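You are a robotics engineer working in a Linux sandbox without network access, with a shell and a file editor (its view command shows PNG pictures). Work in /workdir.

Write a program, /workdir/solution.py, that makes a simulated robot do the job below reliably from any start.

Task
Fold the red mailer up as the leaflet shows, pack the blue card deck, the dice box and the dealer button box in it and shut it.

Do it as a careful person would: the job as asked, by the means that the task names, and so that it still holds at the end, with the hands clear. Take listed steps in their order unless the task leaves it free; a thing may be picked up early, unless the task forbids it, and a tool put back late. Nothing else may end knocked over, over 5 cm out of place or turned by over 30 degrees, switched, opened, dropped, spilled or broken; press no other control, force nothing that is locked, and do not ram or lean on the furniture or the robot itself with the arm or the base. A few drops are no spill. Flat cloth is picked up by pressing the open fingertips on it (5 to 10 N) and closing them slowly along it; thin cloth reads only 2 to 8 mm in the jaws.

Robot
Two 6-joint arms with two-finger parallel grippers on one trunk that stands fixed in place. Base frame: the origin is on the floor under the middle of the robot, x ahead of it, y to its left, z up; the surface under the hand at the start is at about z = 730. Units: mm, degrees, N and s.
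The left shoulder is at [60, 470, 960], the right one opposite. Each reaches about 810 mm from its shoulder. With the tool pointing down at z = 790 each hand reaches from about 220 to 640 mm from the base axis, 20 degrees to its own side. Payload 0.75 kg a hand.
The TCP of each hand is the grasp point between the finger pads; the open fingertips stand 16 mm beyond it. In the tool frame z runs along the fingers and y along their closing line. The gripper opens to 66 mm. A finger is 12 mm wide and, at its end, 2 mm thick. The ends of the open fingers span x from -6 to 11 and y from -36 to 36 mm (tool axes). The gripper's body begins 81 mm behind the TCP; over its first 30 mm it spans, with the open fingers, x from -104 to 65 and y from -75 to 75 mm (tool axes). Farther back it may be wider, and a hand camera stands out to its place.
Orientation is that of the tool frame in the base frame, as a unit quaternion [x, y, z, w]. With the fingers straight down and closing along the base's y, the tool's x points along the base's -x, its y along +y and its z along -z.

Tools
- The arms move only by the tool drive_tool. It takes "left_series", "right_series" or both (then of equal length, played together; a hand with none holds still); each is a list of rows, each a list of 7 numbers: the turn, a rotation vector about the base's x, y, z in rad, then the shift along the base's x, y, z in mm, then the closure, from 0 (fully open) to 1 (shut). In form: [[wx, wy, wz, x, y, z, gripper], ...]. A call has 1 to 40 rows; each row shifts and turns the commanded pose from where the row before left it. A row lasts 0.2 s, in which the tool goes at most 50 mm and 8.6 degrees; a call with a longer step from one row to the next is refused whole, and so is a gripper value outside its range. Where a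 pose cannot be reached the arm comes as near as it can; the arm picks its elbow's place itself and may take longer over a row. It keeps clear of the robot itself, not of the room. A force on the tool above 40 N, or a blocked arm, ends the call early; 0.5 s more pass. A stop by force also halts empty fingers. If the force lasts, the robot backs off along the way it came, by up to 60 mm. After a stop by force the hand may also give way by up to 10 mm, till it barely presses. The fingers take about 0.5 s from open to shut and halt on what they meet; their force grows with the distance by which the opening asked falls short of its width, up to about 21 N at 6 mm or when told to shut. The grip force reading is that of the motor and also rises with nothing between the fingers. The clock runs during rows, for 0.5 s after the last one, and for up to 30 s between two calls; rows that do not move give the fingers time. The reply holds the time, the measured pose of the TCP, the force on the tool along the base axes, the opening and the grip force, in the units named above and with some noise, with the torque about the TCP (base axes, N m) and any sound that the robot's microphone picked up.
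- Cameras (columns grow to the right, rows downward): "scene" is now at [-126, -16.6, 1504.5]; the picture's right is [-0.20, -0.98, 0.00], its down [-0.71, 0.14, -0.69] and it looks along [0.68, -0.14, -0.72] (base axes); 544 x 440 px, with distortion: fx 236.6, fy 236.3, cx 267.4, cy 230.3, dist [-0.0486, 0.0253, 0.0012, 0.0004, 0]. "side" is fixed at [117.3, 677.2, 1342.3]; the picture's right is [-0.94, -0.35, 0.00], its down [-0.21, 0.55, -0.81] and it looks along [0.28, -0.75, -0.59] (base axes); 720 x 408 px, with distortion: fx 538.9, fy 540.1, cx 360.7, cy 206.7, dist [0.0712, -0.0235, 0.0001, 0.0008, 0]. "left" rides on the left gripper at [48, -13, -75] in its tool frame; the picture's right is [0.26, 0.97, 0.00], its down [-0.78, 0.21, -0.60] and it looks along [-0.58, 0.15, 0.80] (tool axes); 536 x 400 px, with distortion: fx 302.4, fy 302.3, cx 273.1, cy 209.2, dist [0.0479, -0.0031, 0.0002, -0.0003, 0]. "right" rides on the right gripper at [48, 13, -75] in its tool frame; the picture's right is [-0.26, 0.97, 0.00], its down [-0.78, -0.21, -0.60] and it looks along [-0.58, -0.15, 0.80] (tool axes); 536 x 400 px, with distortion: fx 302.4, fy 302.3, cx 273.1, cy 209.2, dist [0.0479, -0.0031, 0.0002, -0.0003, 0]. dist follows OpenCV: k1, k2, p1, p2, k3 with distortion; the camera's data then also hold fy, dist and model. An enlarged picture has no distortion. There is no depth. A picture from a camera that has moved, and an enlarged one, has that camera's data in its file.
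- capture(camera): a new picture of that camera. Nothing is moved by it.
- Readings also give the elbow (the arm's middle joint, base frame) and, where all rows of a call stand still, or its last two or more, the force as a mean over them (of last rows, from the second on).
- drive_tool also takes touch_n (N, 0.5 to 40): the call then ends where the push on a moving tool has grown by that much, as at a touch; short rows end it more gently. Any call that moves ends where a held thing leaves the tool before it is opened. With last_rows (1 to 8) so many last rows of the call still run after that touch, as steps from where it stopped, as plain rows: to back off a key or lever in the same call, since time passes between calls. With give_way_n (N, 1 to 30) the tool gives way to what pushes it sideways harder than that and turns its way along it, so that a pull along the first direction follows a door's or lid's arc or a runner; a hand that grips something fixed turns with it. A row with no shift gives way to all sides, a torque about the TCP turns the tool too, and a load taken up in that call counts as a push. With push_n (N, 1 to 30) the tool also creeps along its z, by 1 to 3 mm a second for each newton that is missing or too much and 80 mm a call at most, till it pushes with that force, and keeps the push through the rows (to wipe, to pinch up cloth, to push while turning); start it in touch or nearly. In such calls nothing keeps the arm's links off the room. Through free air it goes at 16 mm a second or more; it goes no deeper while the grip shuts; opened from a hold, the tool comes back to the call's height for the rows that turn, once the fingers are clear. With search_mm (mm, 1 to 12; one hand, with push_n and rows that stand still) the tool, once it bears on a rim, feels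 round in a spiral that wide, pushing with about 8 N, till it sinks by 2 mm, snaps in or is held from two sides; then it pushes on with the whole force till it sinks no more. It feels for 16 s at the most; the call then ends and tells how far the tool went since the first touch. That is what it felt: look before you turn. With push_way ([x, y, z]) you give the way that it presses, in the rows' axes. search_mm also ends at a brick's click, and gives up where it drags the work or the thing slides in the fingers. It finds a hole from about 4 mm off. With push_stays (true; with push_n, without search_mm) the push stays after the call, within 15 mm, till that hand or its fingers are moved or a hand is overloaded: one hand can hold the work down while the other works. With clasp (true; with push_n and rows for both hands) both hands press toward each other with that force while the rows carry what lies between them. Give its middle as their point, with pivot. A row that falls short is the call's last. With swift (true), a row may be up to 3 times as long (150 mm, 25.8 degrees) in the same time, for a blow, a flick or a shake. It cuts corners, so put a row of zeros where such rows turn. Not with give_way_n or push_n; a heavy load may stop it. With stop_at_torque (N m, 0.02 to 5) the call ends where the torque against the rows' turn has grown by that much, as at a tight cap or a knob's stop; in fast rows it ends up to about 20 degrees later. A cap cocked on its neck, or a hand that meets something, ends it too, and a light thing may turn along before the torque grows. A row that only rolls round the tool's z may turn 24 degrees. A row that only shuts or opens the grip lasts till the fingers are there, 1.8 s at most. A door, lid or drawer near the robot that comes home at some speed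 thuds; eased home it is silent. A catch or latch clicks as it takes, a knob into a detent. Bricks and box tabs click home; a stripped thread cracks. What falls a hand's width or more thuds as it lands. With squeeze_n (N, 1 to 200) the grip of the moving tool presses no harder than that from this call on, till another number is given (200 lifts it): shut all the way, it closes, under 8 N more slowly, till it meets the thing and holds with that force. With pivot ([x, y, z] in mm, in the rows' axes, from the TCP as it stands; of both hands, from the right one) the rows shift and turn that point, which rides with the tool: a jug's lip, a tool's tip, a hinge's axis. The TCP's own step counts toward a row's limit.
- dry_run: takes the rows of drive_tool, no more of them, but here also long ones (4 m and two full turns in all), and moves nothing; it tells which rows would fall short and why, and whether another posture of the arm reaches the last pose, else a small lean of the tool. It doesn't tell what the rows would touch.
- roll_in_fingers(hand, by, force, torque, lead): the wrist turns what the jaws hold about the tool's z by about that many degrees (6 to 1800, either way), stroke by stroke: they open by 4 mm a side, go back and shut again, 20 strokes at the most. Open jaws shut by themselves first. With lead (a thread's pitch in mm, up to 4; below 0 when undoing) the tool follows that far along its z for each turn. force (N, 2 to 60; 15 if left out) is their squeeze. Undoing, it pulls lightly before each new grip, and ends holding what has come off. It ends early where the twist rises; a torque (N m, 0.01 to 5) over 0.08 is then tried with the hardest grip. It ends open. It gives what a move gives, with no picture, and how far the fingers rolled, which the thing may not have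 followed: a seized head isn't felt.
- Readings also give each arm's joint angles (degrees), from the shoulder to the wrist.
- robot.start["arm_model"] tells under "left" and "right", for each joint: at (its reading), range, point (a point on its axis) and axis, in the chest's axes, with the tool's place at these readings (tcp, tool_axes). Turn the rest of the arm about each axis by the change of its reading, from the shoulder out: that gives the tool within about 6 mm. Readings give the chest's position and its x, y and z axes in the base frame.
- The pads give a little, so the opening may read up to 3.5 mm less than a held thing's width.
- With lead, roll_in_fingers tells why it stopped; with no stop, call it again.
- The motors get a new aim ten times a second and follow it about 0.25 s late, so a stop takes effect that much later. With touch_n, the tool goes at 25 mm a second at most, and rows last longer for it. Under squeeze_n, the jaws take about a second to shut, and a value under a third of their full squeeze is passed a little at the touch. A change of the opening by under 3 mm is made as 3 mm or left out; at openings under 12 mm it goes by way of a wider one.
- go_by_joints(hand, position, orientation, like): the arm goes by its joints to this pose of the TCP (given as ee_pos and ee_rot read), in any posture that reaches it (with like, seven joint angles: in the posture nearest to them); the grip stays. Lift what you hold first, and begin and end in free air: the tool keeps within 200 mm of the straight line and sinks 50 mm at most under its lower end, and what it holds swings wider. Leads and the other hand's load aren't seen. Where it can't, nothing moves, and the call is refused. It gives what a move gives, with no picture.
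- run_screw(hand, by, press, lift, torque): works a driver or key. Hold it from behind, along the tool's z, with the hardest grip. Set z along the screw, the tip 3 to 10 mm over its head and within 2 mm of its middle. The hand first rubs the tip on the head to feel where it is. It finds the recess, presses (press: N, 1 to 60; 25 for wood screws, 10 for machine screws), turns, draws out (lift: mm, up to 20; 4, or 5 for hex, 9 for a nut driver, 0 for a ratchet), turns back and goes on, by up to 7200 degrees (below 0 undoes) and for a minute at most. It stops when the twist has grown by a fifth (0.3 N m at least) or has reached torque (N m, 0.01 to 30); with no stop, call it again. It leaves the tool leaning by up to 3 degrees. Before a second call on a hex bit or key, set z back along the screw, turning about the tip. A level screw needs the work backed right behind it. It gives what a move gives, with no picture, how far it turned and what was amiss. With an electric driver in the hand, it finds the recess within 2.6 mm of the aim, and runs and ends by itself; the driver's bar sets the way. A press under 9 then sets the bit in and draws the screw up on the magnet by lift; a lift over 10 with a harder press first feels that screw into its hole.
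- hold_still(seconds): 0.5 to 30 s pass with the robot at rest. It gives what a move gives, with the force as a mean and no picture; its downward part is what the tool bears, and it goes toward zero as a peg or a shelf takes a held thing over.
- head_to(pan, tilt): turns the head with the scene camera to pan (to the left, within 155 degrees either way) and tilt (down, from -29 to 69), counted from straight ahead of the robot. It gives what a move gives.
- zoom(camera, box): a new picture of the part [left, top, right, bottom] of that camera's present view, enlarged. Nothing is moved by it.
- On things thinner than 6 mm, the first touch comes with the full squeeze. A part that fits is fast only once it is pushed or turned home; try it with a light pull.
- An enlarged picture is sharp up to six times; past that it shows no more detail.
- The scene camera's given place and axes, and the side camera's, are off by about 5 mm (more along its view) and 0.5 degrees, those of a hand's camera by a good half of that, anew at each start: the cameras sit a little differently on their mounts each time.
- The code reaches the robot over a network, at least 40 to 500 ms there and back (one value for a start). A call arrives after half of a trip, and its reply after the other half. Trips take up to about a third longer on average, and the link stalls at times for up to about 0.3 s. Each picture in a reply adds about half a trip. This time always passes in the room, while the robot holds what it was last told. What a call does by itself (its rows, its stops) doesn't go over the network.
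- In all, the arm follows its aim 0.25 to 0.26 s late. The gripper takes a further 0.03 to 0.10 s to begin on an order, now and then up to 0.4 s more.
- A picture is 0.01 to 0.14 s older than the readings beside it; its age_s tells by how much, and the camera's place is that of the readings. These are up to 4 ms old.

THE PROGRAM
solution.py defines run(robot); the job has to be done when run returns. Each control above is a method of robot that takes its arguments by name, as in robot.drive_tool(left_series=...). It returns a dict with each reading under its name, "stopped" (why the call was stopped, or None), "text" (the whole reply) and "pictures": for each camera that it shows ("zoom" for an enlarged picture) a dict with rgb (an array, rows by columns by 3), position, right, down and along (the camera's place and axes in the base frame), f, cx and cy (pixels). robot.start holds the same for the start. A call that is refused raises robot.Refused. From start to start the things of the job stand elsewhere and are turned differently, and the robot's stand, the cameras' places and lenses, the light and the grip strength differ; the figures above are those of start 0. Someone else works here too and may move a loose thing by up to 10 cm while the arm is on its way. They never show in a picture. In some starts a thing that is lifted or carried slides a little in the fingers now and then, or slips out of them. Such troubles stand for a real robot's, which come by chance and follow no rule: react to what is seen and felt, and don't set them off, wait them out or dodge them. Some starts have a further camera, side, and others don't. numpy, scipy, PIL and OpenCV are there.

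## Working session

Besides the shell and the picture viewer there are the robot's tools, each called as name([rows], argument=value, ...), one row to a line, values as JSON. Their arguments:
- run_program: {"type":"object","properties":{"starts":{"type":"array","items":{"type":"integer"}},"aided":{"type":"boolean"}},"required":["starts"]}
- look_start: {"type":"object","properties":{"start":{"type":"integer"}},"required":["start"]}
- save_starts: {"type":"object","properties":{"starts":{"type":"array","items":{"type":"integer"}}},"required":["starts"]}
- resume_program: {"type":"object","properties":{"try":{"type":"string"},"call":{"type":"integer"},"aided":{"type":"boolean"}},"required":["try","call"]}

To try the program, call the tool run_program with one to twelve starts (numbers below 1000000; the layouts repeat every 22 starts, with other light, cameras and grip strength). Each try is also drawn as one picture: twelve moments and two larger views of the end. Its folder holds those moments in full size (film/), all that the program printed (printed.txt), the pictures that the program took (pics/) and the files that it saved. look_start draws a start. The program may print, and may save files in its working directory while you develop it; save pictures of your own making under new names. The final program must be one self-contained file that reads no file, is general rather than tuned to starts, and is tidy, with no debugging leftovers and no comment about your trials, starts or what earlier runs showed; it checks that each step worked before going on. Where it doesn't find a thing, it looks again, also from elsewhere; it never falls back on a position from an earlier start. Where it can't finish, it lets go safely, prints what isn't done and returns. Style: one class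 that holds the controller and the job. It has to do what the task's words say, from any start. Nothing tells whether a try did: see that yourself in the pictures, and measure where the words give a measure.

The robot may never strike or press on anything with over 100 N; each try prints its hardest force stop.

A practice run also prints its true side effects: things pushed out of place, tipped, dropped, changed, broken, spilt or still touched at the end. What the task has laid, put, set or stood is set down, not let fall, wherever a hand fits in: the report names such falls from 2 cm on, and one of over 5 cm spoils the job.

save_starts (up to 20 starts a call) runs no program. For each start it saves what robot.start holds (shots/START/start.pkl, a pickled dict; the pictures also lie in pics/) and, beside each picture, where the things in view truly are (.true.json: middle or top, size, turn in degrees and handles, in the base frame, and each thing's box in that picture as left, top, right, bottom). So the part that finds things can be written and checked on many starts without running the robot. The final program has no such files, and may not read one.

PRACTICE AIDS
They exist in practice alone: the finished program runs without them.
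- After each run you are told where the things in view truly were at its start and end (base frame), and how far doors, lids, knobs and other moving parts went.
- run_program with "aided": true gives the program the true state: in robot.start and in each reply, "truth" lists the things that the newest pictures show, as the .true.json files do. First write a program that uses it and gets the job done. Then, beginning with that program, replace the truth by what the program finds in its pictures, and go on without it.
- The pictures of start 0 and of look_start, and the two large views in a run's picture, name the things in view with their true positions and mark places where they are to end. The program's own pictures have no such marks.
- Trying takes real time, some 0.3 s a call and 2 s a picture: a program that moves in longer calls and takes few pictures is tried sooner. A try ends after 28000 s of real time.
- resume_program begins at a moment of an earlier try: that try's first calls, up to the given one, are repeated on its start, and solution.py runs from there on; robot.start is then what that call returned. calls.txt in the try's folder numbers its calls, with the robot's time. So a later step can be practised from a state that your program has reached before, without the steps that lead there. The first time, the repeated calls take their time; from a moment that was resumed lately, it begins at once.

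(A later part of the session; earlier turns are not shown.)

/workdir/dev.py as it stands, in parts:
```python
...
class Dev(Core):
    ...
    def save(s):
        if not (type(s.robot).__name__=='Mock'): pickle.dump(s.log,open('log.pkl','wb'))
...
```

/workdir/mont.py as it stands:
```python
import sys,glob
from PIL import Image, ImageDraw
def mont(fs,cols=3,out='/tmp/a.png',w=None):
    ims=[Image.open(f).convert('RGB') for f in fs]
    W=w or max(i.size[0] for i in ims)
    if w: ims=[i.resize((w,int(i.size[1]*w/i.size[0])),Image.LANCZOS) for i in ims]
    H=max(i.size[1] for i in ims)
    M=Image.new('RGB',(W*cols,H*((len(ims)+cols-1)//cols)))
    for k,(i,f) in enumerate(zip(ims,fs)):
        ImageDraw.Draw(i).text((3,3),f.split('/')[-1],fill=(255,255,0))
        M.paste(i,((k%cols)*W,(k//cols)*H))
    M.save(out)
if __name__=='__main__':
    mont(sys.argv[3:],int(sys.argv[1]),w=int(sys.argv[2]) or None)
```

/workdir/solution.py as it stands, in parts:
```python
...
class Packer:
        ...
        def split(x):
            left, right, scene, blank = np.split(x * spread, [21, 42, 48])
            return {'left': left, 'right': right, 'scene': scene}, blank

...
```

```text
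truly, parts that move: red mailer left outer wall turns from 90 (shut) to 0 (open) degrees: -0 at the start, -0.1 to 90.4 on the way, 89.6 at the end; red mailer left wall top turns from 90 (shut) to 0 (open) degrees: 0 at the start, -0.9 to 99.7 on the way, 90.8 at the end; red mailer left front ear turns from 90 (shut) to 0 (open) degrees: -0 at the start, -62.4 to 166.6 on the way, 89.5 at the end; red mailer left inner wall turns from 90 (shut) to 0 (open) degrees: 0 at the start, -0.1 to 110.3 on the way, 88.6 at the end; red mailer left back ear turns from 90 (shut) to 0 (open) degrees: 0 at the start, -23.5 to 161 on the way, 89.5 at the end; red mailer front wall turns from 90 (shut) to 0 (open) degrees: 0 at the start, 0 to 156.5 on the way, 89.3 at the end; red mailer back wall turns from 90 (shut) to 0 (open) degrees: -0 at the start, -0.1 to 145.9 on the way, 91.1 at the end; red mailer right lid wing turns from 90 (shut) to 0 (open) degrees: 0 at the start, -1.5 to 172 on the way, 99 at the end
The mailer is folded, packed and shut.

start 135: the program ran to its end; ended at 1085 s after 466 calls; force stops 0; side effects: none; picture: runs/084_start135/film.png
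truly, at the start (base frame, mm): red mailer middle [261.0, -151.0, 731.0], turned -108.0 degrees; blue card deck middle [435.0, 97.0, 739.0], turned 102.0 degrees; red mailer inside top [265.0, -153.0, 733.0], turned -108.0 degrees; dice box middle [556.0, -379.0, 739.0], turned 164.0 degrees; dealer button box middle [379.0, -431.0, 738.0], turned 155.0 degrees; red mailer left outer wall middle [302.0, -26.0, 731.0], turned to -0.0 degrees (shut 90.0, open 0.0); red mailer left wall top middle [314.0, 10.0, 731.0], turned to 0.0 degrees (shut 90.0, open 0.0); red mailer left inner wall middle [325.0, 45.0, 731.0], turned to 0.0 degrees (shut 90.0, open 0.0); red mailer left front ear middle [212.0, -8.0, 731.0], turned to -0.0 degrees (shut 90.0, open 0.0); red mailer left back ear middle [386.0, -65.0, 731.0], turned to 0.0 degrees (shut 90.0, open 0.0); red mailer right back ear middle [310.0, -295.0, 731.0], turned to 0.0 degrees (shut 90.0, open 0.0); red mailer right lid wing middle [401.0, -316.0, 731.0], turned to 0.0 degrees (shut 90.0, open 0.0); red mailer right inner wall middle [197.0, -348.0, 731.0], turned to 0.0 degrees (shut 90.0, open 0.0); red mailer front wall middle [173.0, -123.0, 731.0], turned to 0.0 degrees (shut 90.0, open 0.0); red mailer right wall top middle [208.0, -313.0, 731.0], turned to 0.0 degrees (shut 90.0, open 0.0); red mailer back wall middle [349.0, -180.0, 731.0], turned to -0.0 degrees (shut 90.0, open 0.0)
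truly, at the end (base frame, mm): red mailer middle [355.0, 6.0, 731.0], turned -91.0 degrees; blue card deck middle [356.0, 33.0, 742.0], turned 89.0 degrees; red mailer inside top [359.0, 6.0, 733.0], turned -91.0 degrees; dice box middle [356.0, -34.0, 742.0], turned 178.0 degrees; dealer button box middle [356.0, 36.0, 759.0], turned 179.0 degrees; red mailer left wall top middle [357.0, 101.0, 799.0], turned to 93.5 degrees (shut 90.0, open 0.0); red mailer right wall top middle [354.0, -89.0, 799.0], turned to 92.7 degrees (shut 90.0, open 0.0); red mailer left front ear middle [324.0, 102.0, 765.0], turned to 89.5 degrees (shut 90.0, open 0.0); red mailer left outer wall middle [357.0, 104.0, 766.0], turned to 89.6 degrees (shut 90.0, open 0.0); red mailer right outer wall middle [353.0, -93.0, 766.0], turned to 89.6 degrees (shut 90.0, open 0.0); red mailer right front ear middle [321.0, -89.0, 765.0], turned to 89.5 degrees (shut 90.0, open 0.0); red mailer left inner wall middle [357.0, 97.0, 766.0], turned to 85.9 degrees (shut 90.0, open 0.0); red mailer left lid wing middle [358.0, 92.0, 772.0], turned to 91.6 degrees (shut 90.0, open 0.0); red mailer right inner wall middle [354.0, -85.0, 766.0], turned to 86.7 degrees (shut 90.0, open 0.0); red mailer right back ear middle [385.0, -90.0, 764.0], turned to 89.5 degrees (shut 90.0, open 0.0); red mailer left back ear middle [389.0, 100.0, 764.0], turned to 89.5 degrees (shut 90.0, open 0.0)
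truly, parts that move: red mailer left outer wall turns from 90 (shut) to 0 (open) degrees: -0 at the start, -0.1 to 90.4 on the way, 89.6 at the end; red mailer left wall top turns from 90 (shut) to 0 (open) degrees: 0 at the start, -1.1 to 99.9 on the way, 93.5 at the end; red mailer left inner wall turns from 90 (shut) to 0 (open) degrees: 0 at the start, -0.1 to 111.4 on the way, 85.9 at the end; red mailer left front ear turns from 90 (shut) to 0 (open) degrees: -0 at the start, -72.8 to 163 on the way, 89.5 at the end; red mailer left back ear turns from 90 (shut) to 0 (open) degrees: 0 at the start, -19 to 157.2 on the way, 89.5 at the end; red mailer right back ear turns from 90 (shut) to 0 (open) degrees: 0 at the start, -19 to 159 on the way, 89.5 at the end; red mailer right lid wing turns from 90 (shut) to 0 (open) degrees: 0 at the start, -1.5 to 172 on the way, 99.6 at the end; red mailer right inner wall turns from 90 (shut) to 0 (open) degrees: 0 at the start, -0.1 to 109.8 on the way, 86.7 at the end
The mailer is folded, packed and shut.

start 137: the program ran to its end; ended at 1190 s after 465 calls; force stops 1, the hardest at 40 N; side effects: none; picture: runs/084_start137/film.png
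truly, at the start (base frame, mm): red mailer middle [291.0, -51.0, 731.0], turned -91.0 degrees; blue card deck middle [526.0, 190.0, 739.0], turned 115.0 degrees; red mailer inside top [295.0, -51.0, 733.0], turned -91.0 degrees; dice box middle [440.0, -354.0, 739.0], turned 151.0 degrees; dealer button box middle [477.0, -251.0, 738.0], turned 68.0 degrees; red mailer right inner wall middle [288.0, -257.0, 731.0], turned to 0.0 degrees (shut 90.0, open 0.0); red mailer left back ear middle [384.0, 69.0, 731.0], turned to 0.0 degrees (shut 90.0, open 0.0); red mailer right wall top middle [289.0, -221.0, 731.0], turned to 0.0 degrees (shut 90.0, open 0.0); red mailer right back ear middle [381.0, -173.0, 731.0], turned to 0.0 degrees (shut 90.0, open 0.0); red mailer left outer wall middle [293.0, 82.0, 731.0], turned to -0.0 degrees (shut 90.0, open 0.0); red mailer left wall top middle [293.0, 119.0, 731.0], turned to 0.0 degrees (shut 90.0, open 0.0); red mailer right outer wall middle [289.0, -183.0, 731.0], turned to -0.0 degrees (shut 90.0, open 0.0); red mailer back wall middle [384.0, -52.0, 731.0], turned to -0.0 degrees (shut 90.0, open 0.0); red mailer right lid wing middle [474.0, -166.0, 731.0], turned to 0.0 degrees (shut 90.0, open 0.0); red mailer left inner wall middle [294.0, 156.0, 731.0], turned to 0.0 degrees (shut 90.0, open 0.0); red mailer left lid wing middle [477.0, 59.0, 731.0], turned to 0.0 degrees (shut 90.0, open 0.0)
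truly, at the end (base frame, mm): red mailer middle [380.0, 4.0, 731.0], turned -90.0 degrees; blue card deck middle [382.0, 28.0, 742.0], turned 90.0 degrees; red mailer inside top [384.0, 4.0, 733.0], turned -90.0 degrees; dice box middle [383.0, -34.0, 742.0], turned 180.0 degrees; dealer button box middle [383.0, 32.0, 759.0], turned 90.0 degrees; red mailer left wall top middle [380.0, 99.0, 799.0], turned to 93.2 degrees (shut 90.0, open 0.0); red mailer right wall top middle [380.0, -91.0, 799.0], turned to 92.4 degrees (shut 90.0, open 0.0); red mailer left front ear middle [347.0, 99.0, 765.0], turned to 89.5 degrees (shut 90.0, open 0.0); red mailer left outer wall middle [380.0, 103.0, 766.0], turned to 89.6 degrees (shut 90.0, open 0.0); red mailer right front ear middle [346.0, -91.0, 765.0], turned to 89.5 degrees (shut 90.0, open 0.0); red mailer left inner wall middle [380.0, 95.0, 766.0], turned to 86.2 degrees (shut 90.0, open 0.0); red mailer right outer wall middle [380.0, -95.0, 766.0], turned to 89.6 degrees (shut 90.0, open 0.0); red mailer left lid wing middle [381.0, 90.0, 772.0], turned to 92.7 degrees (shut 90.0, open 0.0); red mailer left back ear middle [412.0, 99.0, 764.0], turned to 89.5 degrees (shut 90.0, open 0.0); red mailer right inner wall middle [380.0, -87.0, 766.0], turned to 87.0 degrees (shut 90.0, open 0.0); red mailer right lid wing middle [381.0, -79.0, 772.0], turned to 99.4 degrees (shut 90.0, open 0.0)
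truly, parts that move: red mailer right inner wall turns from 90 (shut) to 0 (open) degrees: 0 at the start, -0.1 to 110.3 on the way, 87 at the end; red mailer left back ear turns from 90 (shut) to 0 (open) degrees: 0 at the start, -18.3 to 160.5 on the way, 89.5 at the end; red mailer right wall top turns from 90 (shut) to 0 (open) degrees: 0 at the start, -0.7 to 99.7 on the way, 92.4 at the end; red mailer right back ear turns from 90 (shut) to 0 (open) degrees: 0 at the start, -18.3 to 159.8 on the way, 89.5 at the end; red mailer left outer wall turns from 90 (shut) to 0 (open) degrees: -0 at the start, -0.1 to 90.4 on the way, 89.6 at the end; red mailer left wall top turns from 90 (shut) to 0 (open) degrees: 0 at the start, -0.9 to 99.7 on the way, 93.2 at the end; red mailer right outer wall turns from 90 (shut) to 0 (open) degrees: -0 at the start, -0 to 90.4 on the way, 89.6 at the end; red mailer back wall turns from 90 (shut) to 0 (open) degrees: -0 at the start, -0 to 143.9 on the way, 91.1 at the end
The mailer is folded, packed and shut.

start 139: the program ran to its end; ended at 1103 s after 469 calls; force stops 0; side effects: none; picture: runs/084_start139/film.png
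truly, at the start (base frame, mm): red mailer middle [352.0, 54.0, 731.0], turned -130.0 degrees; blue card deck middle [563.0, 269.0, 739.0], turned 141.0 degrees; red mailer inside top [355.0, 51.0, 733.0], turned -130.0 degrees; dice box middle [571.0, -299.0, 739.0], turned -64.0 degrees; dealer button box middle [320.0, -342.0, 738.0], turned 137.0 degrees; red mailer right lid wing middle [423.0, -150.0, 731.0], turned to 0.0 degrees (shut 90.0, open 0.0); red mailer front wall middle [280.0, 113.0, 731.0], turned to 0.0 degrees (shut 90.0, open 0.0); red mailer right back ear middle [345.0, -98.0, 731.0], turned to 0.0 degrees (shut 90.0, open 0.0); red mailer left front ear middle [359.0, 206.0, 731.0], turned to -0.0 degrees (shut 90.0, open 0.0); red mailer left outer wall middle [436.0, 156.0, 731.0], turned to -0.0 degrees (shut 90.0, open 0.0); red mailer back wall middle [424.0, -6.0, 731.0], turned to -0.0 degrees (shut 90.0, open 0.0); red mailer left wall top middle [460.0, 185.0, 731.0], turned to 0.0 degrees (shut 90.0, open 0.0); red mailer right inner wall middle [220.0, -106.0, 731.0], turned to 0.0 degrees (shut 90.0, open 0.0); red mailer right wall top middle [244.0, -77.0, 731.0], turned to 0.0 degrees (shut 90.0, open 0.0); red mailer right front ear middle [204.0, 19.0, 731.0], turned to -0.0 degrees (shut 90.0, open 0.0); red mailer left back ear middle [500.0, 89.0, 731.0], turned to 0.0 degrees (shut 90.0, open 0.0)
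truly, at the end (base frame, mm): red mailer middle [365.0, -1.0, 731.0], turned -90.0 degrees; blue card deck middle [363.0, 24.0, 742.0], turned 90.0 degrees; red mailer inside top [369.0, -1.0, 733.0], turned -90.0 degrees; dice box middle [370.0, -38.0, 742.0], turned 0.0 degrees; red mailer left wall top middle [365.0, 95.0, 800.0], turned to 86.2 degrees (shut 90.0, open 0.0); red mailer right wall top middle [365.0, -96.0, 799.0], turned to 92.2 degrees (shut 90.0, open 0.0); red mailer left front ear middle [332.0, 95.0, 765.0], turned to 89.5 degrees (shut 90.0, open 0.0); red mailer left outer wall middle [365.0, 98.0, 766.0], turned to 89.6 degrees (shut 90.0, open 0.0); red mailer right front ear middle [332.0, -96.0, 765.0], turned to 89.5 degrees (shut 90.0, open 0.0); red mailer right outer wall middle [365.0, -99.0, 766.0], turned to 89.6 degrees (shut 90.0, open 0.0); red mailer left inner wall middle [365.0, 91.0, 766.0], turned to 93.2 degrees (shut 90.0, open 0.0); red mailer left lid wing middle [366.0, 86.0, 772.0], turned to 92.1 degrees (shut 90.0, open 0.0); red mailer right inner wall middle [365.0, -92.0, 766.0], turned to 87.2 degrees (shut 90.0, open 0.0); red mailer left back ear middle [397.0, 95.0, 764.0], turned to 89.5 degrees (shut 90.0, open 0.0); red mailer right lid wing middle [366.0, -84.0, 772.0], turned to 99.1 degrees (shut 90.0, open 0.0); red mailer right back ear middle [397.0, -96.0, 764.0], turned to 89.5 degrees (shut 90.0, open 0.0)
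truly, parts that move: red mailer right lid wing turns from 90 (shut) to 0 (open) degrees: 0 at the start, -1.4 to 172 on the way, 99.1 at the end; red mailer front wall turns from 90 (shut) to 0 (open) degrees: 0 at the start, 0 to 159.1 on the way, 89.2 at the end; red mailer right back ear turns from 90 (shut) to 0 (open) degrees: 0 at the start, -18.8 to 157 on the way, 89.5 at the end; red mailer left front ear turns from 90 (shut) to 0 (open) degrees: -0 at the start, -70.6 to 166 on the way, 89.5 at the end; red mailer left outer wall turns from 90 (shut) to 0 (open) degrees: -0 at the start, -0 to 90.4 on the way, 89.6 at the end; red mailer back wall turns from 90 (shut) to 0 (open) degrees: -0 at the start, -0.2 to 144.1 on the way, 91.1 at the end; red mailer left wall top turns from 90 (shut) to 0 (open) degrees: 0 at the start, -1.1 to 99.8 on the way, 86.2 at the end; red mailer right inner wall turns from 90 (shut) to 0 (open) degrees: 0 at the start, -0.1 to 110.8 on the way, 87.2 at the end
The mailer is folded, packed and shut.

start 141: the program ran to its end; ended at 1109 s after 493 calls; force stops 0; side effects: none; picture: runs/084_start141/film.png
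truly, at the start (base frame, mm): red mailer middle [313.0, -12.0, 731.0], turned -116.0 degrees; blue card deck middle [427.0, 323.0, 739.0], turned 162.0 degrees; red mailer inside top [317.0, -14.0, 733.0], turned -116.0 degrees; dice box middle [346.0, -286.0, 739.0], turned 135.0 degrees; dealer button box middle [517.0, -264.0, 738.0], turned -175.0 degrees; red mailer left outer wall middle [372.0, 107.0, 731.0], turned to -0.0 degrees (shut 90.0, open 0.0); red mailer left wall top middle [389.0, 140.0, 731.0], turned to 0.0 degrees (shut 90.0, open 0.0); red mailer left front ear middle [285.0, 137.0, 731.0], turned to -0.0 degrees (shut 90.0, open 0.0); red mailer left inner wall middle [405.0, 173.0, 731.0], turned to 0.0 degrees (shut 90.0, open 0.0); red mailer left back ear middle [449.0, 56.0, 731.0], turned to 0.0 degrees (shut 90.0, open 0.0); red mailer front wall middle [230.0, 29.0, 731.0], turned to 0.0 degrees (shut 90.0, open 0.0); red mailer right back ear middle [342.0, -161.0, 731.0], turned to 0.0 degrees (shut 90.0, open 0.0); red mailer back wall middle [397.0, -53.0, 731.0], turned to -0.0 degrees (shut 90.0, open 0.0); red mailer right outer wall middle [255.0, -131.0, 731.0], turned to -0.0 degrees (shut 90.0, open 0.0); red mailer right wall top middle [238.0, -164.0, 731.0], turned to 0.0 degrees (shut 90.0, open 0.0); red mailer right inner wall middle [222.0, -197.0, 731.0], turned to 0.0 degrees (shut 90.0, open 0.0)
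truly, at the end (base frame, mm): red mailer middle [366.0, -4.0, 731.0], turned -93.0 degrees; blue card deck middle [367.0, 25.0, 742.0], turned 88.0 degrees; red mailer inside top [370.0, -4.0, 733.0], turned -93.0 degrees; dice box middle [366.0, -44.0, 742.0], turned 177.0 degrees; dealer button box middle [369.0, 23.0, 759.0], turned 179.0 degrees; red mailer right wall top middle [361.0, -99.0, 800.0], turned to 84.8 degrees (shut 90.0, open 0.0); red mailer left wall top middle [371.0, 91.0, 799.0], turned to 93.2 degrees (shut 90.0, open 0.0); red mailer right outer wall middle [361.0, -102.0, 766.0], turned to 89.6 degrees (shut 90.0, open 0.0); red mailer right front ear middle [328.0, -97.0, 764.0], turned to 89.5 degrees (shut 90.0, open 0.0); red mailer right inner wall middle [362.0, -95.0, 767.0], turned to 94.6 degrees (shut 90.0, open 0.0); red mailer left front ear middle [338.0, 93.0, 764.0], turned to 89.5 degrees (shut 90.0, open 0.0); red mailer left outer wall middle [371.0, 95.0, 766.0], turned to 89.6 degrees (shut 90.0, open 0.0); red mailer right back ear middle [393.0, -100.0, 764.0], turned to 89.5 degrees (shut 90.0, open 0.0); red mailer right lid wing middle [363.0, -87.0, 772.0], turned to 98.6 degrees (shut 90.0, open 0.0); red mailer left inner wall middle [370.0, 88.0, 766.0], turned to 86.2 degrees (shut 90.0, open 0.0); red mailer left lid wing middle [371.0, 82.0, 772.0], turned to 93.5 degrees (shut 90.0, open 0.0)
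truly, parts that move: red mailer left outer wall turns from 90 (shut) to 0 (open) degrees: -0 at the start, -0 to 90.4 on the way, 89.6 at the end; red mailer left wall top turns from 90 (shut) to 0 (open) degrees: 0 at the start, -0.1 to 99.8 on the way, 93.2 at the end; red mailer left front ear turns from 90 (shut) to 0 (open) degrees: -0 at the start, -70.8 to 165.8 on the way, 89.5 at the end; red mailer left inner wall turns from 90 (shut) to 0 (open) degrees: 0 at the start, -0.1 to 108.6 on the way, 86.2 at the end; red mailer left back ear turns from 90 (shut) to 0 (open) degrees: 0 at the start, -20.8 to 158.5 on the way, 89.5 at the end; red mailer front wall turns from 90 (shut) to 0 (open) degrees: 0 at the start, 0 to 159.1 on the way, 89.3 at the end; red mailer right back ear turns from 90 (shut) to 0 (open) degrees: 0 at the start, -20.8 to 161 on the way, 89.5 at the end; red mailer back wall turns from 90 (shut) to 0 (open) degrees: -0 at the start, -0.1 to 144.9 on the way, 91.1 at the end
The mailer is folded, packed and shut.

start 143: the program ran to its end; ended at 1168 s after 464 calls; force stops 0; side effects: none; picture: runs/084_start143/film.png
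truly, at the start (base frame, mm): red mailer middle [279.0, -91.0, 731.0], turned -113.0 degrees; blue card deck middle [435.0, 173.0, 739.0], turned 160.0 degrees; red mailer inside top [282.0, -92.0, 733.0], turned -113.0 degrees; dice box middle [400.0, -391.0, 739.0], turned 131.0 degrees; dealer button box middle [581.0, -332.0, 738.0], turned -90.0 degrees; red mailer left outer wall middle [330.0, 32.0, 731.0], turned to -0.0 degrees (shut 90.0, open 0.0); red mailer left wall top middle [344.0, 66.0, 731.0], turned to 0.0 degrees (shut 90.0, open 0.0); red mailer left inner wall middle [358.0, 100.0, 731.0], turned to 0.0 degrees (shut 90.0, open 0.0); red mailer left back ear middle [410.0, -14.0, 731.0], turned to 0.0 degrees (shut 90.0, open 0.0); red mailer left front ear middle [241.0, 57.0, 731.0], turned to -0.0 degrees (shut 90.0, open 0.0); red mailer back wall middle [364.0, -127.0, 731.0], turned to -0.0 degrees (shut 90.0, open 0.0); red mailer left lid wing middle [492.0, -58.0, 731.0], turned to 0.0 degrees (shut 90.0, open 0.0); red mailer front wall middle [193.0, -55.0, 731.0], turned to 0.0 degrees (shut 90.0, open 0.0); red mailer lid middle [449.0, -162.0, 731.0], turned to -0.0 degrees (shut 90.0, open 0.0); red mailer right lid wing middle [406.0, -266.0, 731.0], turned to 0.0 degrees (shut 90.0, open 0.0); red mailer right back ear middle [316.0, -238.0, 731.0], turned to 0.0 degrees (shut 90.0, open 0.0)
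truly, at the end (base frame, mm): red mailer middle [363.0, 5.0, 731.0], turned -88.0 degrees; blue card deck middle [362.0, 34.0, 742.0], turned 93.0 degrees; red mailer inside top [367.0, 5.0, 733.0], turned -88.0 degrees; dice box middle [362.0, -35.0, 742.0], turned -178.0 degrees; dealer button box middle [363.0, 33.0, 759.0], turned -88.0 degrees; red mailer left wall top middle [359.0, 100.0, 799.0], turned to 93.9 degrees (shut 90.0, open 0.0); red mailer right wall top middle [367.0, -90.0, 799.0], turned to 92.0 degrees (shut 90.0, open 0.0); red mailer left front ear middle [326.0, 99.0, 765.0], turned to 89.5 degrees (shut 90.0, open 0.0); red mailer left outer wall middle [359.0, 103.0, 766.0], turned to 89.6 degrees (shut 90.0, open 0.0); red mailer right front ear middle [334.0, -91.0, 765.0], turned to 89.5 degrees (shut 90.0, open 0.0); red mailer right outer wall middle [367.0, -94.0, 766.0], turned to 89.6 degrees (shut 90.0, open 0.0); red mailer left inner wall middle [360.0, 96.0, 766.0], turned to 85.5 degrees (shut 90.0, open 0.0); red mailer left lid wing middle [361.0, 91.0, 772.0], turned to 92.5 degrees (shut 90.0, open 0.0); red mailer right inner wall middle [367.0, -86.0, 766.0], turned to 87.4 degrees (shut 90.0, open 0.0); red mailer left back ear middle [391.0, 101.0, 764.0], turned to 89.5 degrees (shut 90.0, open 0.0); red mailer right lid wing middle [367.0, -78.0, 772.0], turned to 99.0 degrees (shut 90.0, open 0.0)
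truly, parts that move: red mailer left outer wall turns from 90 (shut) to 0 (open) degrees: -0 at the start, -0.1 to 90.4 on the way, 89.6 at the end; red mailer left wall top turns from 90 (shut) to 0 (open) degrees: 0 at the start, -1.1 to 99.8 on the way, 93.9 at the end; red mailer left inner wall turns from 90 (shut) to 0 (open) degrees: 0 at the start, -0.1 to 107.6 on the way, 85.5 at the end; red mailer left back ear turns from 90 (shut) to 0 (open) degrees: 0 at the start, -19.8 to 158.2 on the way, 89.5 at the end; red mailer left front ear turns from 90 (shut) to 0 (open) degrees: -0 at the start, -69.6 to 165 on the way, 89.5 at the end; red mailer back wall turns from 90 (shut) to 0 (open) degrees: -0 at the start, -0 to 144.5 on the way, 91.1 at the end; red mailer left lid wing turns from 90 (shut) to 0 (open) degrees: 0 at the start, -0.1 to 172 on the way, 92.5 at the end; red mailer front wall turns from 90 (shut) to 0 (open) degrees: 0 at the start, 0 to 158.8 on the way, 89.2 at the end
The mailer is folded, packed and shut.

start 145: the program ran to its end; ended at 1156 s after 473 calls; force stops 0; side effects: none; picture: runs/084_start145/film.png
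truly, at the start (base frame, mm): red mailer middle [256.0, 11.0, 731.0], turned -75.0 degrees; blue card deck middle [526.0, 313.0, 739.0], turned 139.0 degrees; red mailer inside top [260.0, 12.0, 733.0], turned -75.0 degrees; dice box middle [535.0, -213.0, 739.0], turned 64.0 degrees; dealer button box middle [489.0, -314.0, 738.0], turned 135.0 degrees; red mailer left lid wing middle [406.0, 166.0, 731.0], turned to 0.0 degrees (shut 90.0, open 0.0); red mailer left back ear middle [314.0, 151.0, 731.0], turned to 0.0 degrees (shut 90.0, open 0.0); red mailer lid middle [435.0, 57.0, 731.0], turned to -0.0 degrees (shut 90.0, open 0.0); red mailer back wall middle [346.0, 34.0, 731.0], turned to -0.0 degrees (shut 90.0, open 0.0); red mailer tuck flap middle [520.0, 80.0, 731.0], turned to -0.0 degrees (shut 90.0, open 0.0); red mailer left outer wall middle [223.0, 139.0, 731.0], turned to -0.0 degrees (shut 90.0, open 0.0); red mailer left wall top middle [213.0, 175.0, 731.0], turned to 0.0 degrees (shut 90.0, open 0.0); red mailer left inner wall middle [204.0, 210.0, 731.0], turned to 0.0 degrees (shut 90.0, open 0.0); red mailer right inner wall middle [309.0, -189.0, 731.0], turned to 0.0 degrees (shut 90.0, open 0.0); red mailer right wall top middle [299.0, -154.0, 731.0], turned to 0.0 degrees (shut 90.0, open 0.0); red mailer right outer wall middle [290.0, -118.0, 731.0], turned to -0.0 degrees (shut 90.0, open 0.0)
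truly, at the end (base frame, mm): red mailer middle [376.0, 4.0, 731.0], turned -91.0 degrees; blue card deck middle [382.0, 30.0, 742.0], turned 89.0 degrees; red mailer inside top [380.0, 4.0, 733.0], turned -91.0 degrees; dice box middle [376.0, -34.0, 742.0], turned 0.0 degrees; dealer button box middle [381.0, 33.0, 759.0], turned 179.0 degrees; red mailer left wall top middle [378.0, 99.0, 799.0], turned to 93.4 degrees (shut 90.0, open 0.0); red mailer left front ear middle [345.0, 100.0, 765.0], turned to 89.5 degrees (shut 90.0, open 0.0); red mailer right wall top middle [374.0, -91.0, 799.0], turned to 92.1 degrees (shut 90.0, open 0.0); red mailer left outer wall middle [378.0, 102.0, 766.0], turned to 89.6 degrees (shut 90.0, open 0.0); red mailer left inner wall middle [378.0, 95.0, 766.0], turned to 85.9 degrees (shut 90.0, open 0.0); red mailer left lid wing middle [379.0, 90.0, 772.0], turned to 92.5 degrees (shut 90.0, open 0.0); red mailer right front ear middle [341.0, -91.0, 765.0], turned to 89.5 degrees (shut 90.0, open 0.0); red mailer right outer wall middle [374.0, -95.0, 766.0], turned to 89.6 degrees (shut 90.0, open 0.0); red mailer left back ear middle [410.0, 98.0, 764.0], turned to 89.5 degrees (shut 90.0, open 0.0); red mailer right inner wall middle [374.0, -88.0, 766.0], turned to 87.3 degrees (shut 90.0, open 0.0); red mailer right lid wing middle [375.0, -79.0, 772.0], turned to 99.1 degrees (shut 90.0, open 0.0)
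truly, parts that move: red mailer left lid wing turns from 90 (shut) to 0 (open) degrees: 0 at the start, -0.1 to 172 on the way, 92.5 at the end; red mailer left back ear turns from 90 (shut) to 0 (open) degrees: 0 at the start, -19.1 to 160.5 on the way, 89.5 at the end; red mailer lid turns from 90 (shut) to 0 (open) degrees: -0 at the start, -31.1 to 91.2 on the way, 91.2 at the end; red mailer back wall turns from 90 (shut) to 0 (open) degrees: -0 at the start, -0 to 144.3 on the way, 91.1 at the end; red mailer tuck flap turns from 90 (shut) to 0 (open) degrees: -0 at the start, -0 to 128.5 on the way, 88.4 at the end; red mailer left outer wall turns from 90 (shut) to 0 (open) degrees: -0 at the start, -0 to 90.4 on the way, 89.6 at the end; red mailer left wall top turns from 90 (shut) to 0 (open) degrees: 0 at the start, -1.1 to 100 on the way, 93.4 at the end; red mailer left inner wall turns from 90 (shut) to 0 (open) degrees: 0 at the start, 0 to 110.6 on the way, 85.9 at the end
The mailer is folded, packed and shut.

start 147: the program ran to its end; ended at 1162 s after 463 calls; force stops 0; side effects: none; picture: runs/084_start147/film.png
truly, at the start (base frame, mm): red mailer middle [300.0, 2.0, 731.0], turned -113.0 degrees; blue card deck middle [450.0, 235.0, 739.0], turned -122.0 degrees; red mailer inside top [304.0, 0.0, 733.0], turned -113.0 degrees; dice box middle [361.0, -277.0, 739.0], turned -62.0 degrees; dealer button box middle [531.0, -345.0, 738.0], turned -123.0 degrees; red mailer right back ear middle [338.0, -146.0, 731.0], turned to 0.0 degrees (shut 90.0, open 0.0); red mailer right lid wing middle [427.0, -173.0, 731.0], turned to 0.0 degrees (shut 90.0, open 0.0); red mailer left outer wall middle [351.0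, 124.0, 731.0], turned to -0.0 degrees (shut 90.0, open 0.0); red mailer left wall top middle [366.0, 158.0, 731.0], turned to 0.0 degrees (shut 90.0, open 0.0); red mailer left back ear middle [432.0, 78.0, 731.0], turned to 0.0 degrees (shut 90.0, open 0.0); red mailer right wall top middle [234.0, -155.0, 731.0], turned to 0.0 degrees (shut 90.0, open 0.0); red mailer left front ear middle [262.0, 149.0, 731.0], turned to -0.0 degrees (shut 90.0, open 0.0); red mailer right outer wall middle [249.0, -121.0, 731.0], turned to -0.0 degrees (shut 90.0, open 0.0); red mailer back wall middle [386.0, -34.0, 731.0], turned to -0.0 degrees (shut 90.0, open 0.0); red mailer right inner wall middle [220.0, -189.0, 731.0], turned to 0.0 degrees (shut 90.0, open 0.0); red mailer left inner wall middle [380.0, 192.0, 731.0], turned to 0.0 degrees (shut 90.0, open 0.0)
truly, at the end (base frame, mm): red mailer middle [359.0, 3.0, 731.0], turned -90.0 degrees; blue card deck middle [363.0, 29.0, 742.0], turned -90.0 degrees; red mailer inside top [363.0, 3.0, 733.0], turned -90.0 degrees; dice box middle [363.0, -32.0, 742.0], turned 0.0 degrees; dealer button box middle [364.0, 29.0, 759.0], turned -90.0 degrees; red mailer left wall top middle [359.0, 98.0, 799.0], turned to 94.0 degrees (shut 90.0, open 0.0); red mailer right wall top middle [360.0, -92.0, 799.0], turned to 92.6 degrees (shut 90.0, open 0.0); red mailer left front ear middle [326.0, 98.0, 764.0], turned to 89.5 degrees (shut 90.0, open 0.0); red mailer left outer wall middle [359.0, 102.0, 766.0], turned to 89.6 degrees (shut 90.0, open 0.0); red mailer left inner wall middle [359.0, 94.0, 766.0], turned to 85.4 degrees (shut 90.0, open 0.0); red mailer right front ear middle [327.0, -92.0, 764.0], turned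 to 89.5 degrees (shut 90.0, open 0.0); red mailer right outer wall middle [360.0, -96.0, 766.0], turned to 89.6 degrees (shut 90.0, open 0.0); red mailer left lid wing middle [360.0, 89.0, 772.0], turned to 92.6 degrees (shut 90.0, open 0.0); red mailer left back ear middle [391.0, 98.0, 764.0], turned to 89.5 degrees (shut 90.0, open 0.0); red mailer right inner wall middle [360.0, -88.0, 766.0], turned to 86.8 degrees (shut 90.0, open 0.0); red mailer right lid wing middle [361.0, -80.0, 772.0], turned to 99.3 degrees (shut 90.0, open 0.0)
truly, parts that move: red mailer right back ear turns from 90 (shut) to 0 (open) degrees: 0 at the start, -20.9 to 157 on the way, 89.5 at the end; red mailer right lid wing turns from 90 (shut) to 0 (open) degrees: 0 at the start, 0 to 172 on the way, 99.3 at the end; red mailer left outer wall turns from 90 (shut) to 0 (open) degrees: -0 at the start, -0.1 to 90.4 on the way, 89.6 at the end; red mailer left wall top turns from 90 (shut) to 0 (open) degrees: 0 at the start, -0.6 to 99.1 on the way, 94 at the end; red mailer left back ear turns from 90 (shut) to 0 (open) degrees: 0 at the start, -20.9 to 159.8 on the way, 89.5 at the end; red mailer right wall top turns from 90 (shut) to 0 (open) degrees: 0 at the start, -1.2 to 99.6 on the way, 92.6 at the end; red mailer left front ear turns from 90 (shut) to 0 (open) degrees: -0 at the start, -64.9 to 167.9 on the way, 89.5 at the end; red mailer right outer wall turns from 90 (shut) to 0 (open) degrees: -0 at the start, -0.1 to 90.4 on the way, 89.6 at the end
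The mailer is folded, packed and shut.

start 149: the program ran to its end; ended at 1207 s after 465 calls; force stops 0; side effects: none; picture: runs/084_start149/film.png
truly, at the start (base frame, mm): red mailer middle [306.0, -18.0, 731.0], turned -98.0 degrees; blue card deck middle [546.0, 266.0, 739.0], turned 8.0 degrees; red mailer inside top [310.0, -18.0, 733.0], turned -98.0 degrees; dice box middle [546.0, -264.0, 739.0], turned 163.0 degrees; dealer button box middle [442.0, -244.0, 738.0], turned 76.0 degrees; red mailer right back ear middle [381.0, -150.0, 731.0], turned to 0.0 degrees (shut 90.0, open 0.0); red mailer right lid wing middle [474.0, -154.0, 731.0], turned to 0.0 degrees (shut 90.0, open 0.0); red mailer right wall top middle [284.0, -186.0, 731.0], turned to 0.0 degrees (shut 90.0, open 0.0); red mailer right inner wall middle [279.0, -223.0, 731.0], turned to 0.0 degrees (shut 90.0, open 0.0); red mailer right outer wall middle [289.0, -149.0, 731.0], turned to -0.0 degrees (shut 90.0, open 0.0); red mailer back wall middle [399.0, -31.0, 731.0], turned to -0.0 degrees (shut 90.0, open 0.0); red mailer lid middle [489.0, -43.0, 731.0], turned to -0.0 degrees (shut 90.0, open 0.0); red mailer right front ear middle [199.0, -126.0, 731.0], turned to -0.0 degrees (shut 90.0, open 0.0); red mailer tuck flap middle [576.0, -55.0, 731.0], turned to -0.0 degrees (shut 90.0, open 0.0); red mailer left front ear middle [232.0, 115.0, 731.0], turned to -0.0 degrees (shut 90.0, open 0.0); red mailer left outer wall middle [324.0, 113.0, 731.0], turned to -0.0 degrees (shut 90.0, open 0.0)
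truly, at the end (base frame, mm): red mailer middle [361.0, 1.0, 731.0], turned -93.0 degrees; blue card deck middle [365.0, 28.0, 742.0], turned 88.0 degrees; red mailer inside top [365.0, 1.0, 733.0], turned -93.0 degrees; dice box middle [360.0, -39.0, 742.0], turned 176.0 degrees; dealer button box middle [365.0, 30.0, 759.0], turned 87.0 degrees; red mailer right wall top middle [356.0, -94.0, 799.0], turned to 92.7 degrees (shut 90.0, open 0.0); red mailer left wall top middle [366.0, 96.0, 799.0], turned to 91.6 degrees (shut 90.0, open 0.0); red mailer left front ear middle [333.0, 98.0, 765.0], turned to 89.5 degrees (shut 90.0, open 0.0); red mailer right outer wall middle [356.0, -98.0, 766.0], turned to 89.6 degrees (shut 90.0, open 0.0); red mailer left outer wall middle [367.0, 99.0, 766.0], turned to 89.6 degrees (shut 90.0, open 0.0); red mailer right front ear middle [323.0, -92.0, 765.0], turned to 89.5 degrees (shut 90.0, open 0.0); red mailer right inner wall middle [357.0, -90.0, 766.0], turned to 86.7 degrees (shut 90.0, open 0.0); red mailer left inner wall middle [366.0, 92.0, 766.0], turned to 87.8 degrees (shut 90.0, open 0.0); red mailer left lid wing middle [367.0, 86.0, 772.0], turned to 94.5 degrees (shut 90.0, open 0.0); red mailer right back ear middle [388.0, -96.0, 764.0], turned to 89.5 degrees (shut 90.0, open 0.0); red mailer right lid wing middle [358.0, -82.0, 772.0], turned to 98.9 degrees (shut 90.0, open 0.0)
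truly, parts that move: red mailer right back ear turns from 90 (shut) to 0 (open) degrees: 0 at the start, -18.8 to 160.4 on the way, 89.5 at the end; red mailer right lid wing turns from 90 (shut) to 0 (open) degrees: 0 at the start, -1.2 to 172 on the way, 98.9 at the end; red mailer right wall top turns from 90 (shut) to 0 (open) degrees: 0 at the start, -0.9 to 99.9 on the way, 92.7 at the end; red mailer right inner wall turns from 90 (shut) to 0 (open) degrees: 0 at the start, -0.4 to 110.1 on the way, 86.7 at the end; red mailer right outer wall turns from 90 (shut) to 0 (open) degrees: -0 at the start, -0.1 to 90.4 on the way, 89.6 at the end; red mailer back wall turns from 90 (shut) to 0 (open) degrees: -0 at the start, -0.1 to 144 on the way, 91.1 at the end; red mailer lid turns from 90 (shut) to 0 (open) degrees: -0 at the start, -30.1 to 91.2 on the way, 91.2 at the end; red mailer right front ear turns from 90 (shut) to 0 (open) degrees: -0 at the start, -63.9 to 165.4 on the way, 89.5 at the end
The mailer is folded, packed and shut.

start 151: the program ran to its end; ended at 1107 s after 474 calls; force stops 1, the hardest at 40 N; side effects: none; picture: runs/084_start151/film.png
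truly, at the start (base frame, mm): red mailer middle [306.0, -38.0, 731.0], turned -110.0 degrees; blue card deck middle [499.0, 248.0, 739.0], turned 144.0 degrees; red mailer inside top [310.0, -40.0, 733.0], turned -110.0 degrees; dice box middle [516.0, -279.0, 739.0], turned 40.0 degrees; dealer button box middle [425.0, -334.0, 738.0], turned 93.0 degrees; red mailer left outer wall middle [351.0, 86.0, 731.0], turned to -0.0 degrees (shut 90.0, open 0.0); red mailer left wall top middle [364.0, 121.0, 731.0], turned to 0.0 degrees (shut 90.0, open 0.0); red mailer left back ear middle [433.0, 45.0, 731.0], turned to 0.0 degrees (shut 90.0, open 0.0); red mailer left front ear middle [261.0, 107.0, 731.0], turned to -0.0 degrees (shut 90.0, open 0.0); red mailer back wall middle [394.0, -70.0, 731.0], turned to -0.0 degrees (shut 90.0, open 0.0); red mailer left inner wall middle [376.0, 156.0, 731.0], turned to 0.0 degrees (shut 90.0, open 0.0); red mailer front wall middle [219.0, -7.0, 731.0], turned to 0.0 degrees (shut 90.0, open 0.0); red mailer right back ear middle [351.0, -184.0, 731.0], turned to 0.0 degrees (shut 90.0, open 0.0); red mailer left lid wing middle [518.0, 4.0, 731.0], turned to 0.0 degrees (shut 90.0, open 0.0); red mailer right lid wing middle [441.0, -207.0, 731.0], turned to 0.0 degrees (shut 90.0, open 0.0); red mailer right outer wall middle [261.0, -163.0, 731.0], turned to -0.0 degrees (shut 90.0, open 0.0)
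truly, at the end (base frame, mm): red mailer middle [360.0, 4.0, 731.0], turned -88.0 degrees; blue card deck middle [360.0, 27.0, 742.0], turned 93.0 degrees; red mailer inside top [364.0, 4.0, 733.0], turned -88.0 degrees; dice box middle [361.0, -36.0, 742.0], turned 3.0 degrees; dealer button box middle [357.0, 31.0, 759.0], turned 93.0 degrees; red mailer left wall top middle [356.0, 99.0, 799.0], turned to 93.7 degrees (shut 90.0, open 0.0); red mailer right wall top middle [364.0, -91.0, 799.0], turned to 91.5 degrees (shut 90.0, open 0.0); red mailer left outer wall middle [355.0, 102.0, 766.0], turned to 89.6 degrees (shut 90.0, open 0.0); red mailer left front ear middle [323.0, 97.0, 765.0], turned to 89.5 degrees (shut 90.0, open 0.0); red mailer right front ear middle [331.0, -93.0, 765.0], turned to 89.5 degrees (shut 90.0, open 0.0); red mailer right outer wall middle [364.0, -95.0, 766.0], turned to 89.6 degrees (shut 90.0, open 0.0); red mailer left inner wall middle [356.0, 95.0, 766.0], turned to 85.7 degrees (shut 90.0, open 0.0); red mailer left lid wing middle [357.0, 90.0, 772.0], turned to 92.0 degrees (shut 90.0, open 0.0); red mailer left back ear middle [387.0, 100.0, 764.0], turned to 89.5 degrees (shut 90.0, open 0.0); red mailer right inner wall middle [363.0, -87.0, 766.0], turned to 87.9 degrees (shut 90.0, open 0.0); red mailer right lid wing middle [364.0, -79.0, 772.0], turned to 99.0 degrees (shut 90.0, open 0.0)
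truly, parts that move: red mailer left outer wall turns from 90 (shut) to 0 (open) degrees: -0 at the start, -0.1 to 90.4 on the way, 89.6 at the end; red mailer left wall top turns from 90 (shut) to 0 (open) degrees: 0 at the start, -0.6 to 99.9 on the way, 93.7 at the end; red mailer left back ear turns from 90 (shut) to 0 (open) degrees: 0 at the start, -21.9 to 158.2 on the way, 89.5 at the end; red mailer left front ear turns from 90 (shut) to 0 (open) degrees: -0 at the start, -70.1 to 163.8 on the way, 89.5 at the end; red mailer back wall turns from 90 (shut) to 0 (open) degrees: -0 at the start, -0.1 to 145.4 on the way, 91.1 at the end; red mailer left inner wall turns from 90 (shut) to 0 (open) degrees: 0 at the start, 0 to 109.4 on the way, 85.7 at the end; red mailer front wall turns from 90 (shut) to 0 (open) degrees: 0 at the start, 0 to 158.9 on the way, 89.2 at the end; red mailer right back ear turns from 90 (shut) to 0 (open) degrees: 0 at the start, -21.9 to 158.3 on the way, 89.5 at the end
The mailer is folded, packed and shut.
```

```bash
cd /workdir && cp solution.py old/final_084.py && rm -rf old/src_084 && cp -r src old/src_084 && python - <<'E'
import glob
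from PIL import Image, ImageDraw
ds=sorted(glob.glob('runs/084_start*'))
W=Image.new('RGB',(4*2*230,3*200),'white')
for i,d in enumerate(ds):
    for j,pat in enumerate(('*zoom*.png','*right.png')):
        f=sorted(glob.glob(d+'/pics/'+pat), key=lambda p:int(p.split('/')[-1].split('_')[0]))[-1]
        im=Image.open(f).convert('RGB').resize((230,186)); W.paste(im,((i%4*2+j)*230,i//4*200+14))
    ImageDraw.Draw(W).text((i%4*460+3,i//4*200+1),d[5:],fill='black')
W.save('/tmp/end084.png')
E
ls runs/084_start139/pics | grep png | tail -32 | tr '\n' ' '; ls runs/084_start139/film
```

```text
394_zoom.png 395_zoom.png 398_right.png 402_right.png 408_zoom.png 412_right.png 419_zoom.png 420_zoom.png 421_zoom.png 423_zoom.png 424_zoom.png 426_right.png 429_right.png 436_zoom.png 440_right.png 446_zoom.png 447_zoom.png 448_zoom.png 451_zoom.png 461_zoom.png 470_zoom.png 472_zoom.png 483_zoom.png 485_zoom.png 486_right.png 489_zoom.png 499_zoom.png 504_zoom.png 513_zoom.png 514_right.png 523_zoom.png 524_right.png 00_0s.png
01_37s.png
02_78s.png
03_122s.png
04_178s.png
05_249s.png
06_393s.png
07_546s.png
08_713s.png
09_833s.png
10_974s.png
11_1103s.png
```

View /tmp/end084.png

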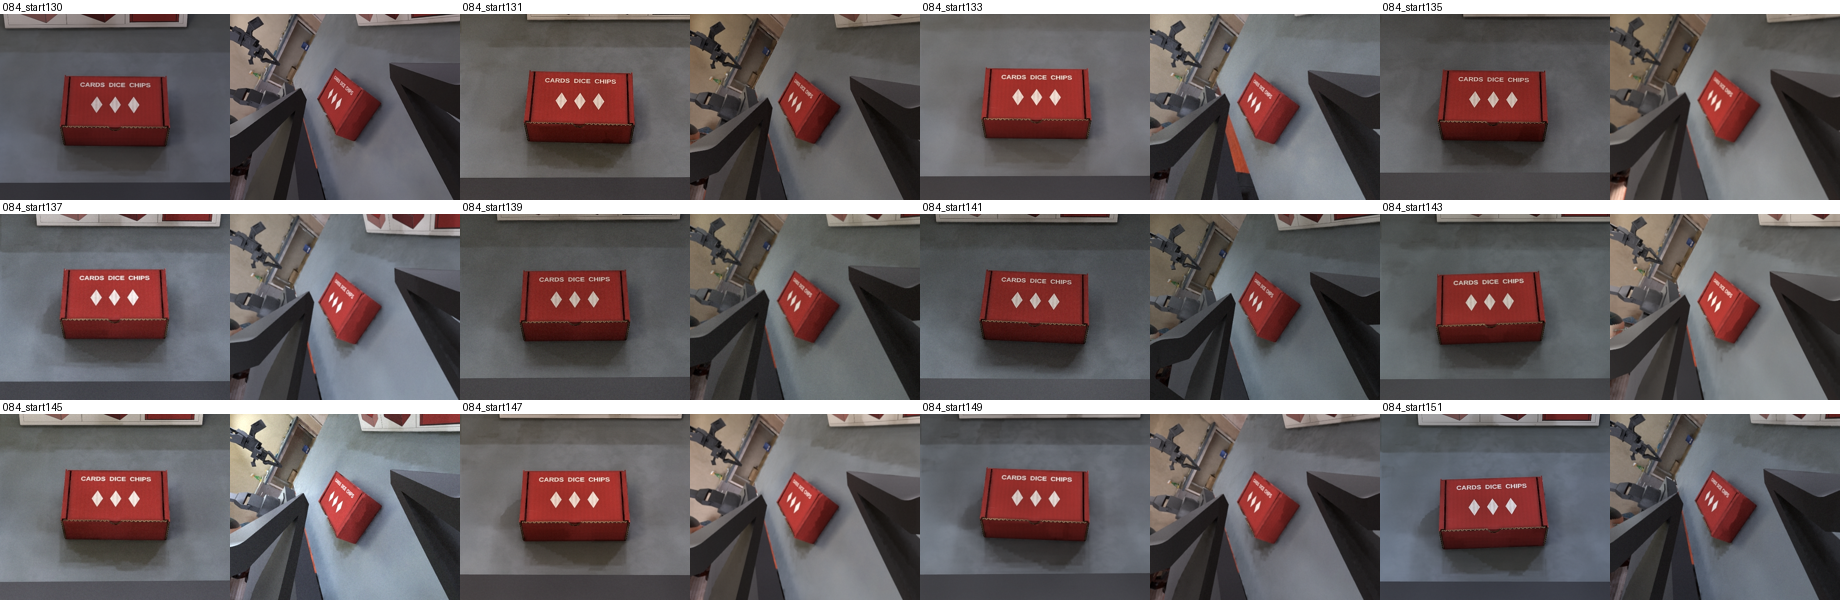

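View /workdir/runs/084_start139/film.png

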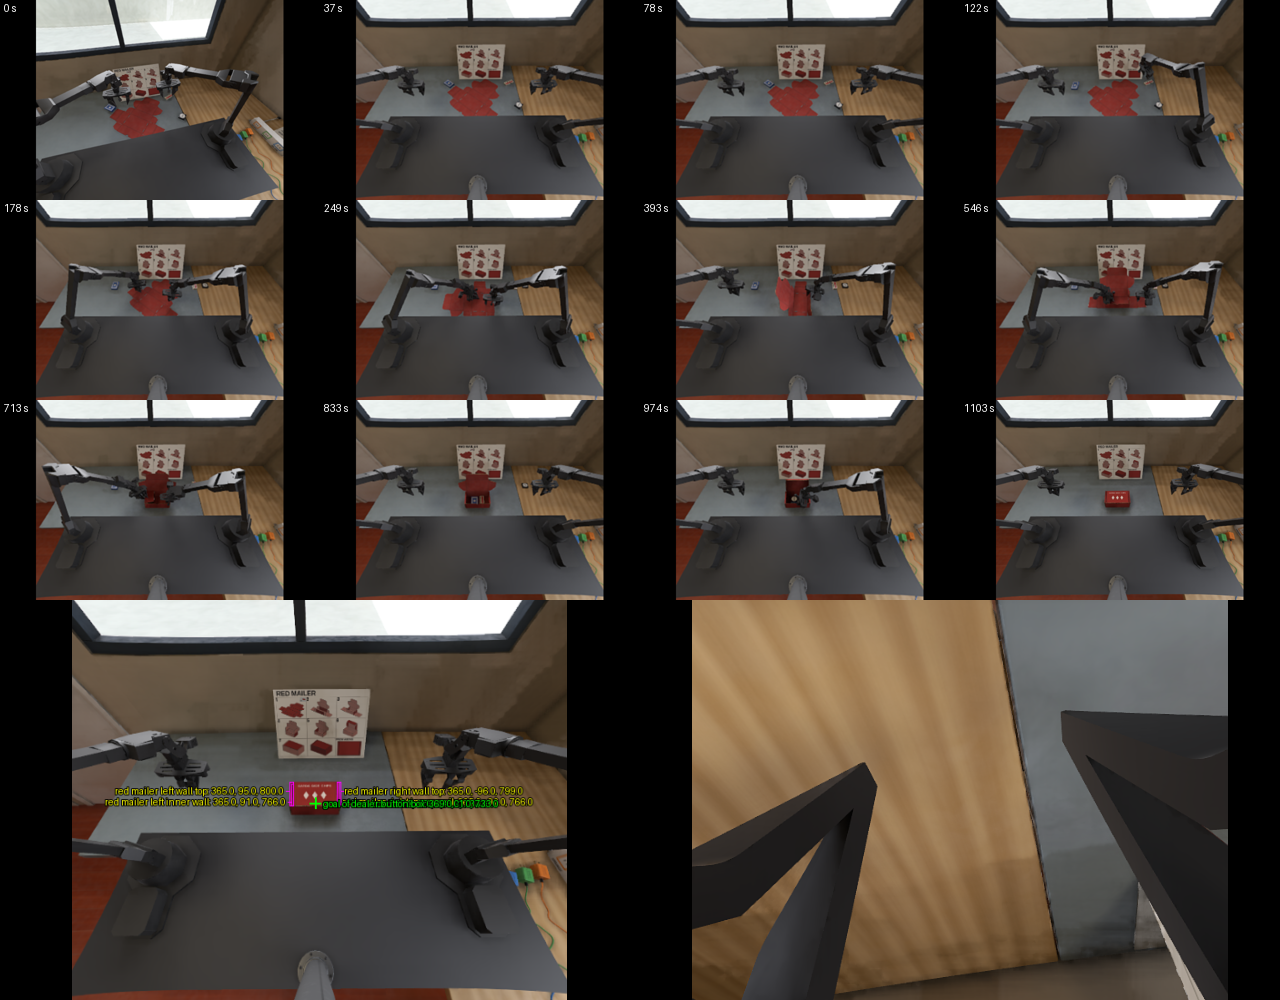

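```bash
cd /workdir && python mont.py 3 460 runs/084_start139/pics/446_zoom.png runs/084_start139/pics/472_zoom.png runs/084_start139/pics/485_zoom.png; cat runs/084_start1*/printed.txt | sort | uniq -c; for s in 133 137 151; do grep -n -i "stop" runs/084_start$s/calls.txt | head -3 | cut -c1-200; done; head -3 runs/084_start133/calls.txt | cut -c1-200
```

```text
     12 The mailer is folded, packed and shut.
1 1.4 s head_to
2 4.4 s drive_tool
3 4.8 s capture
```

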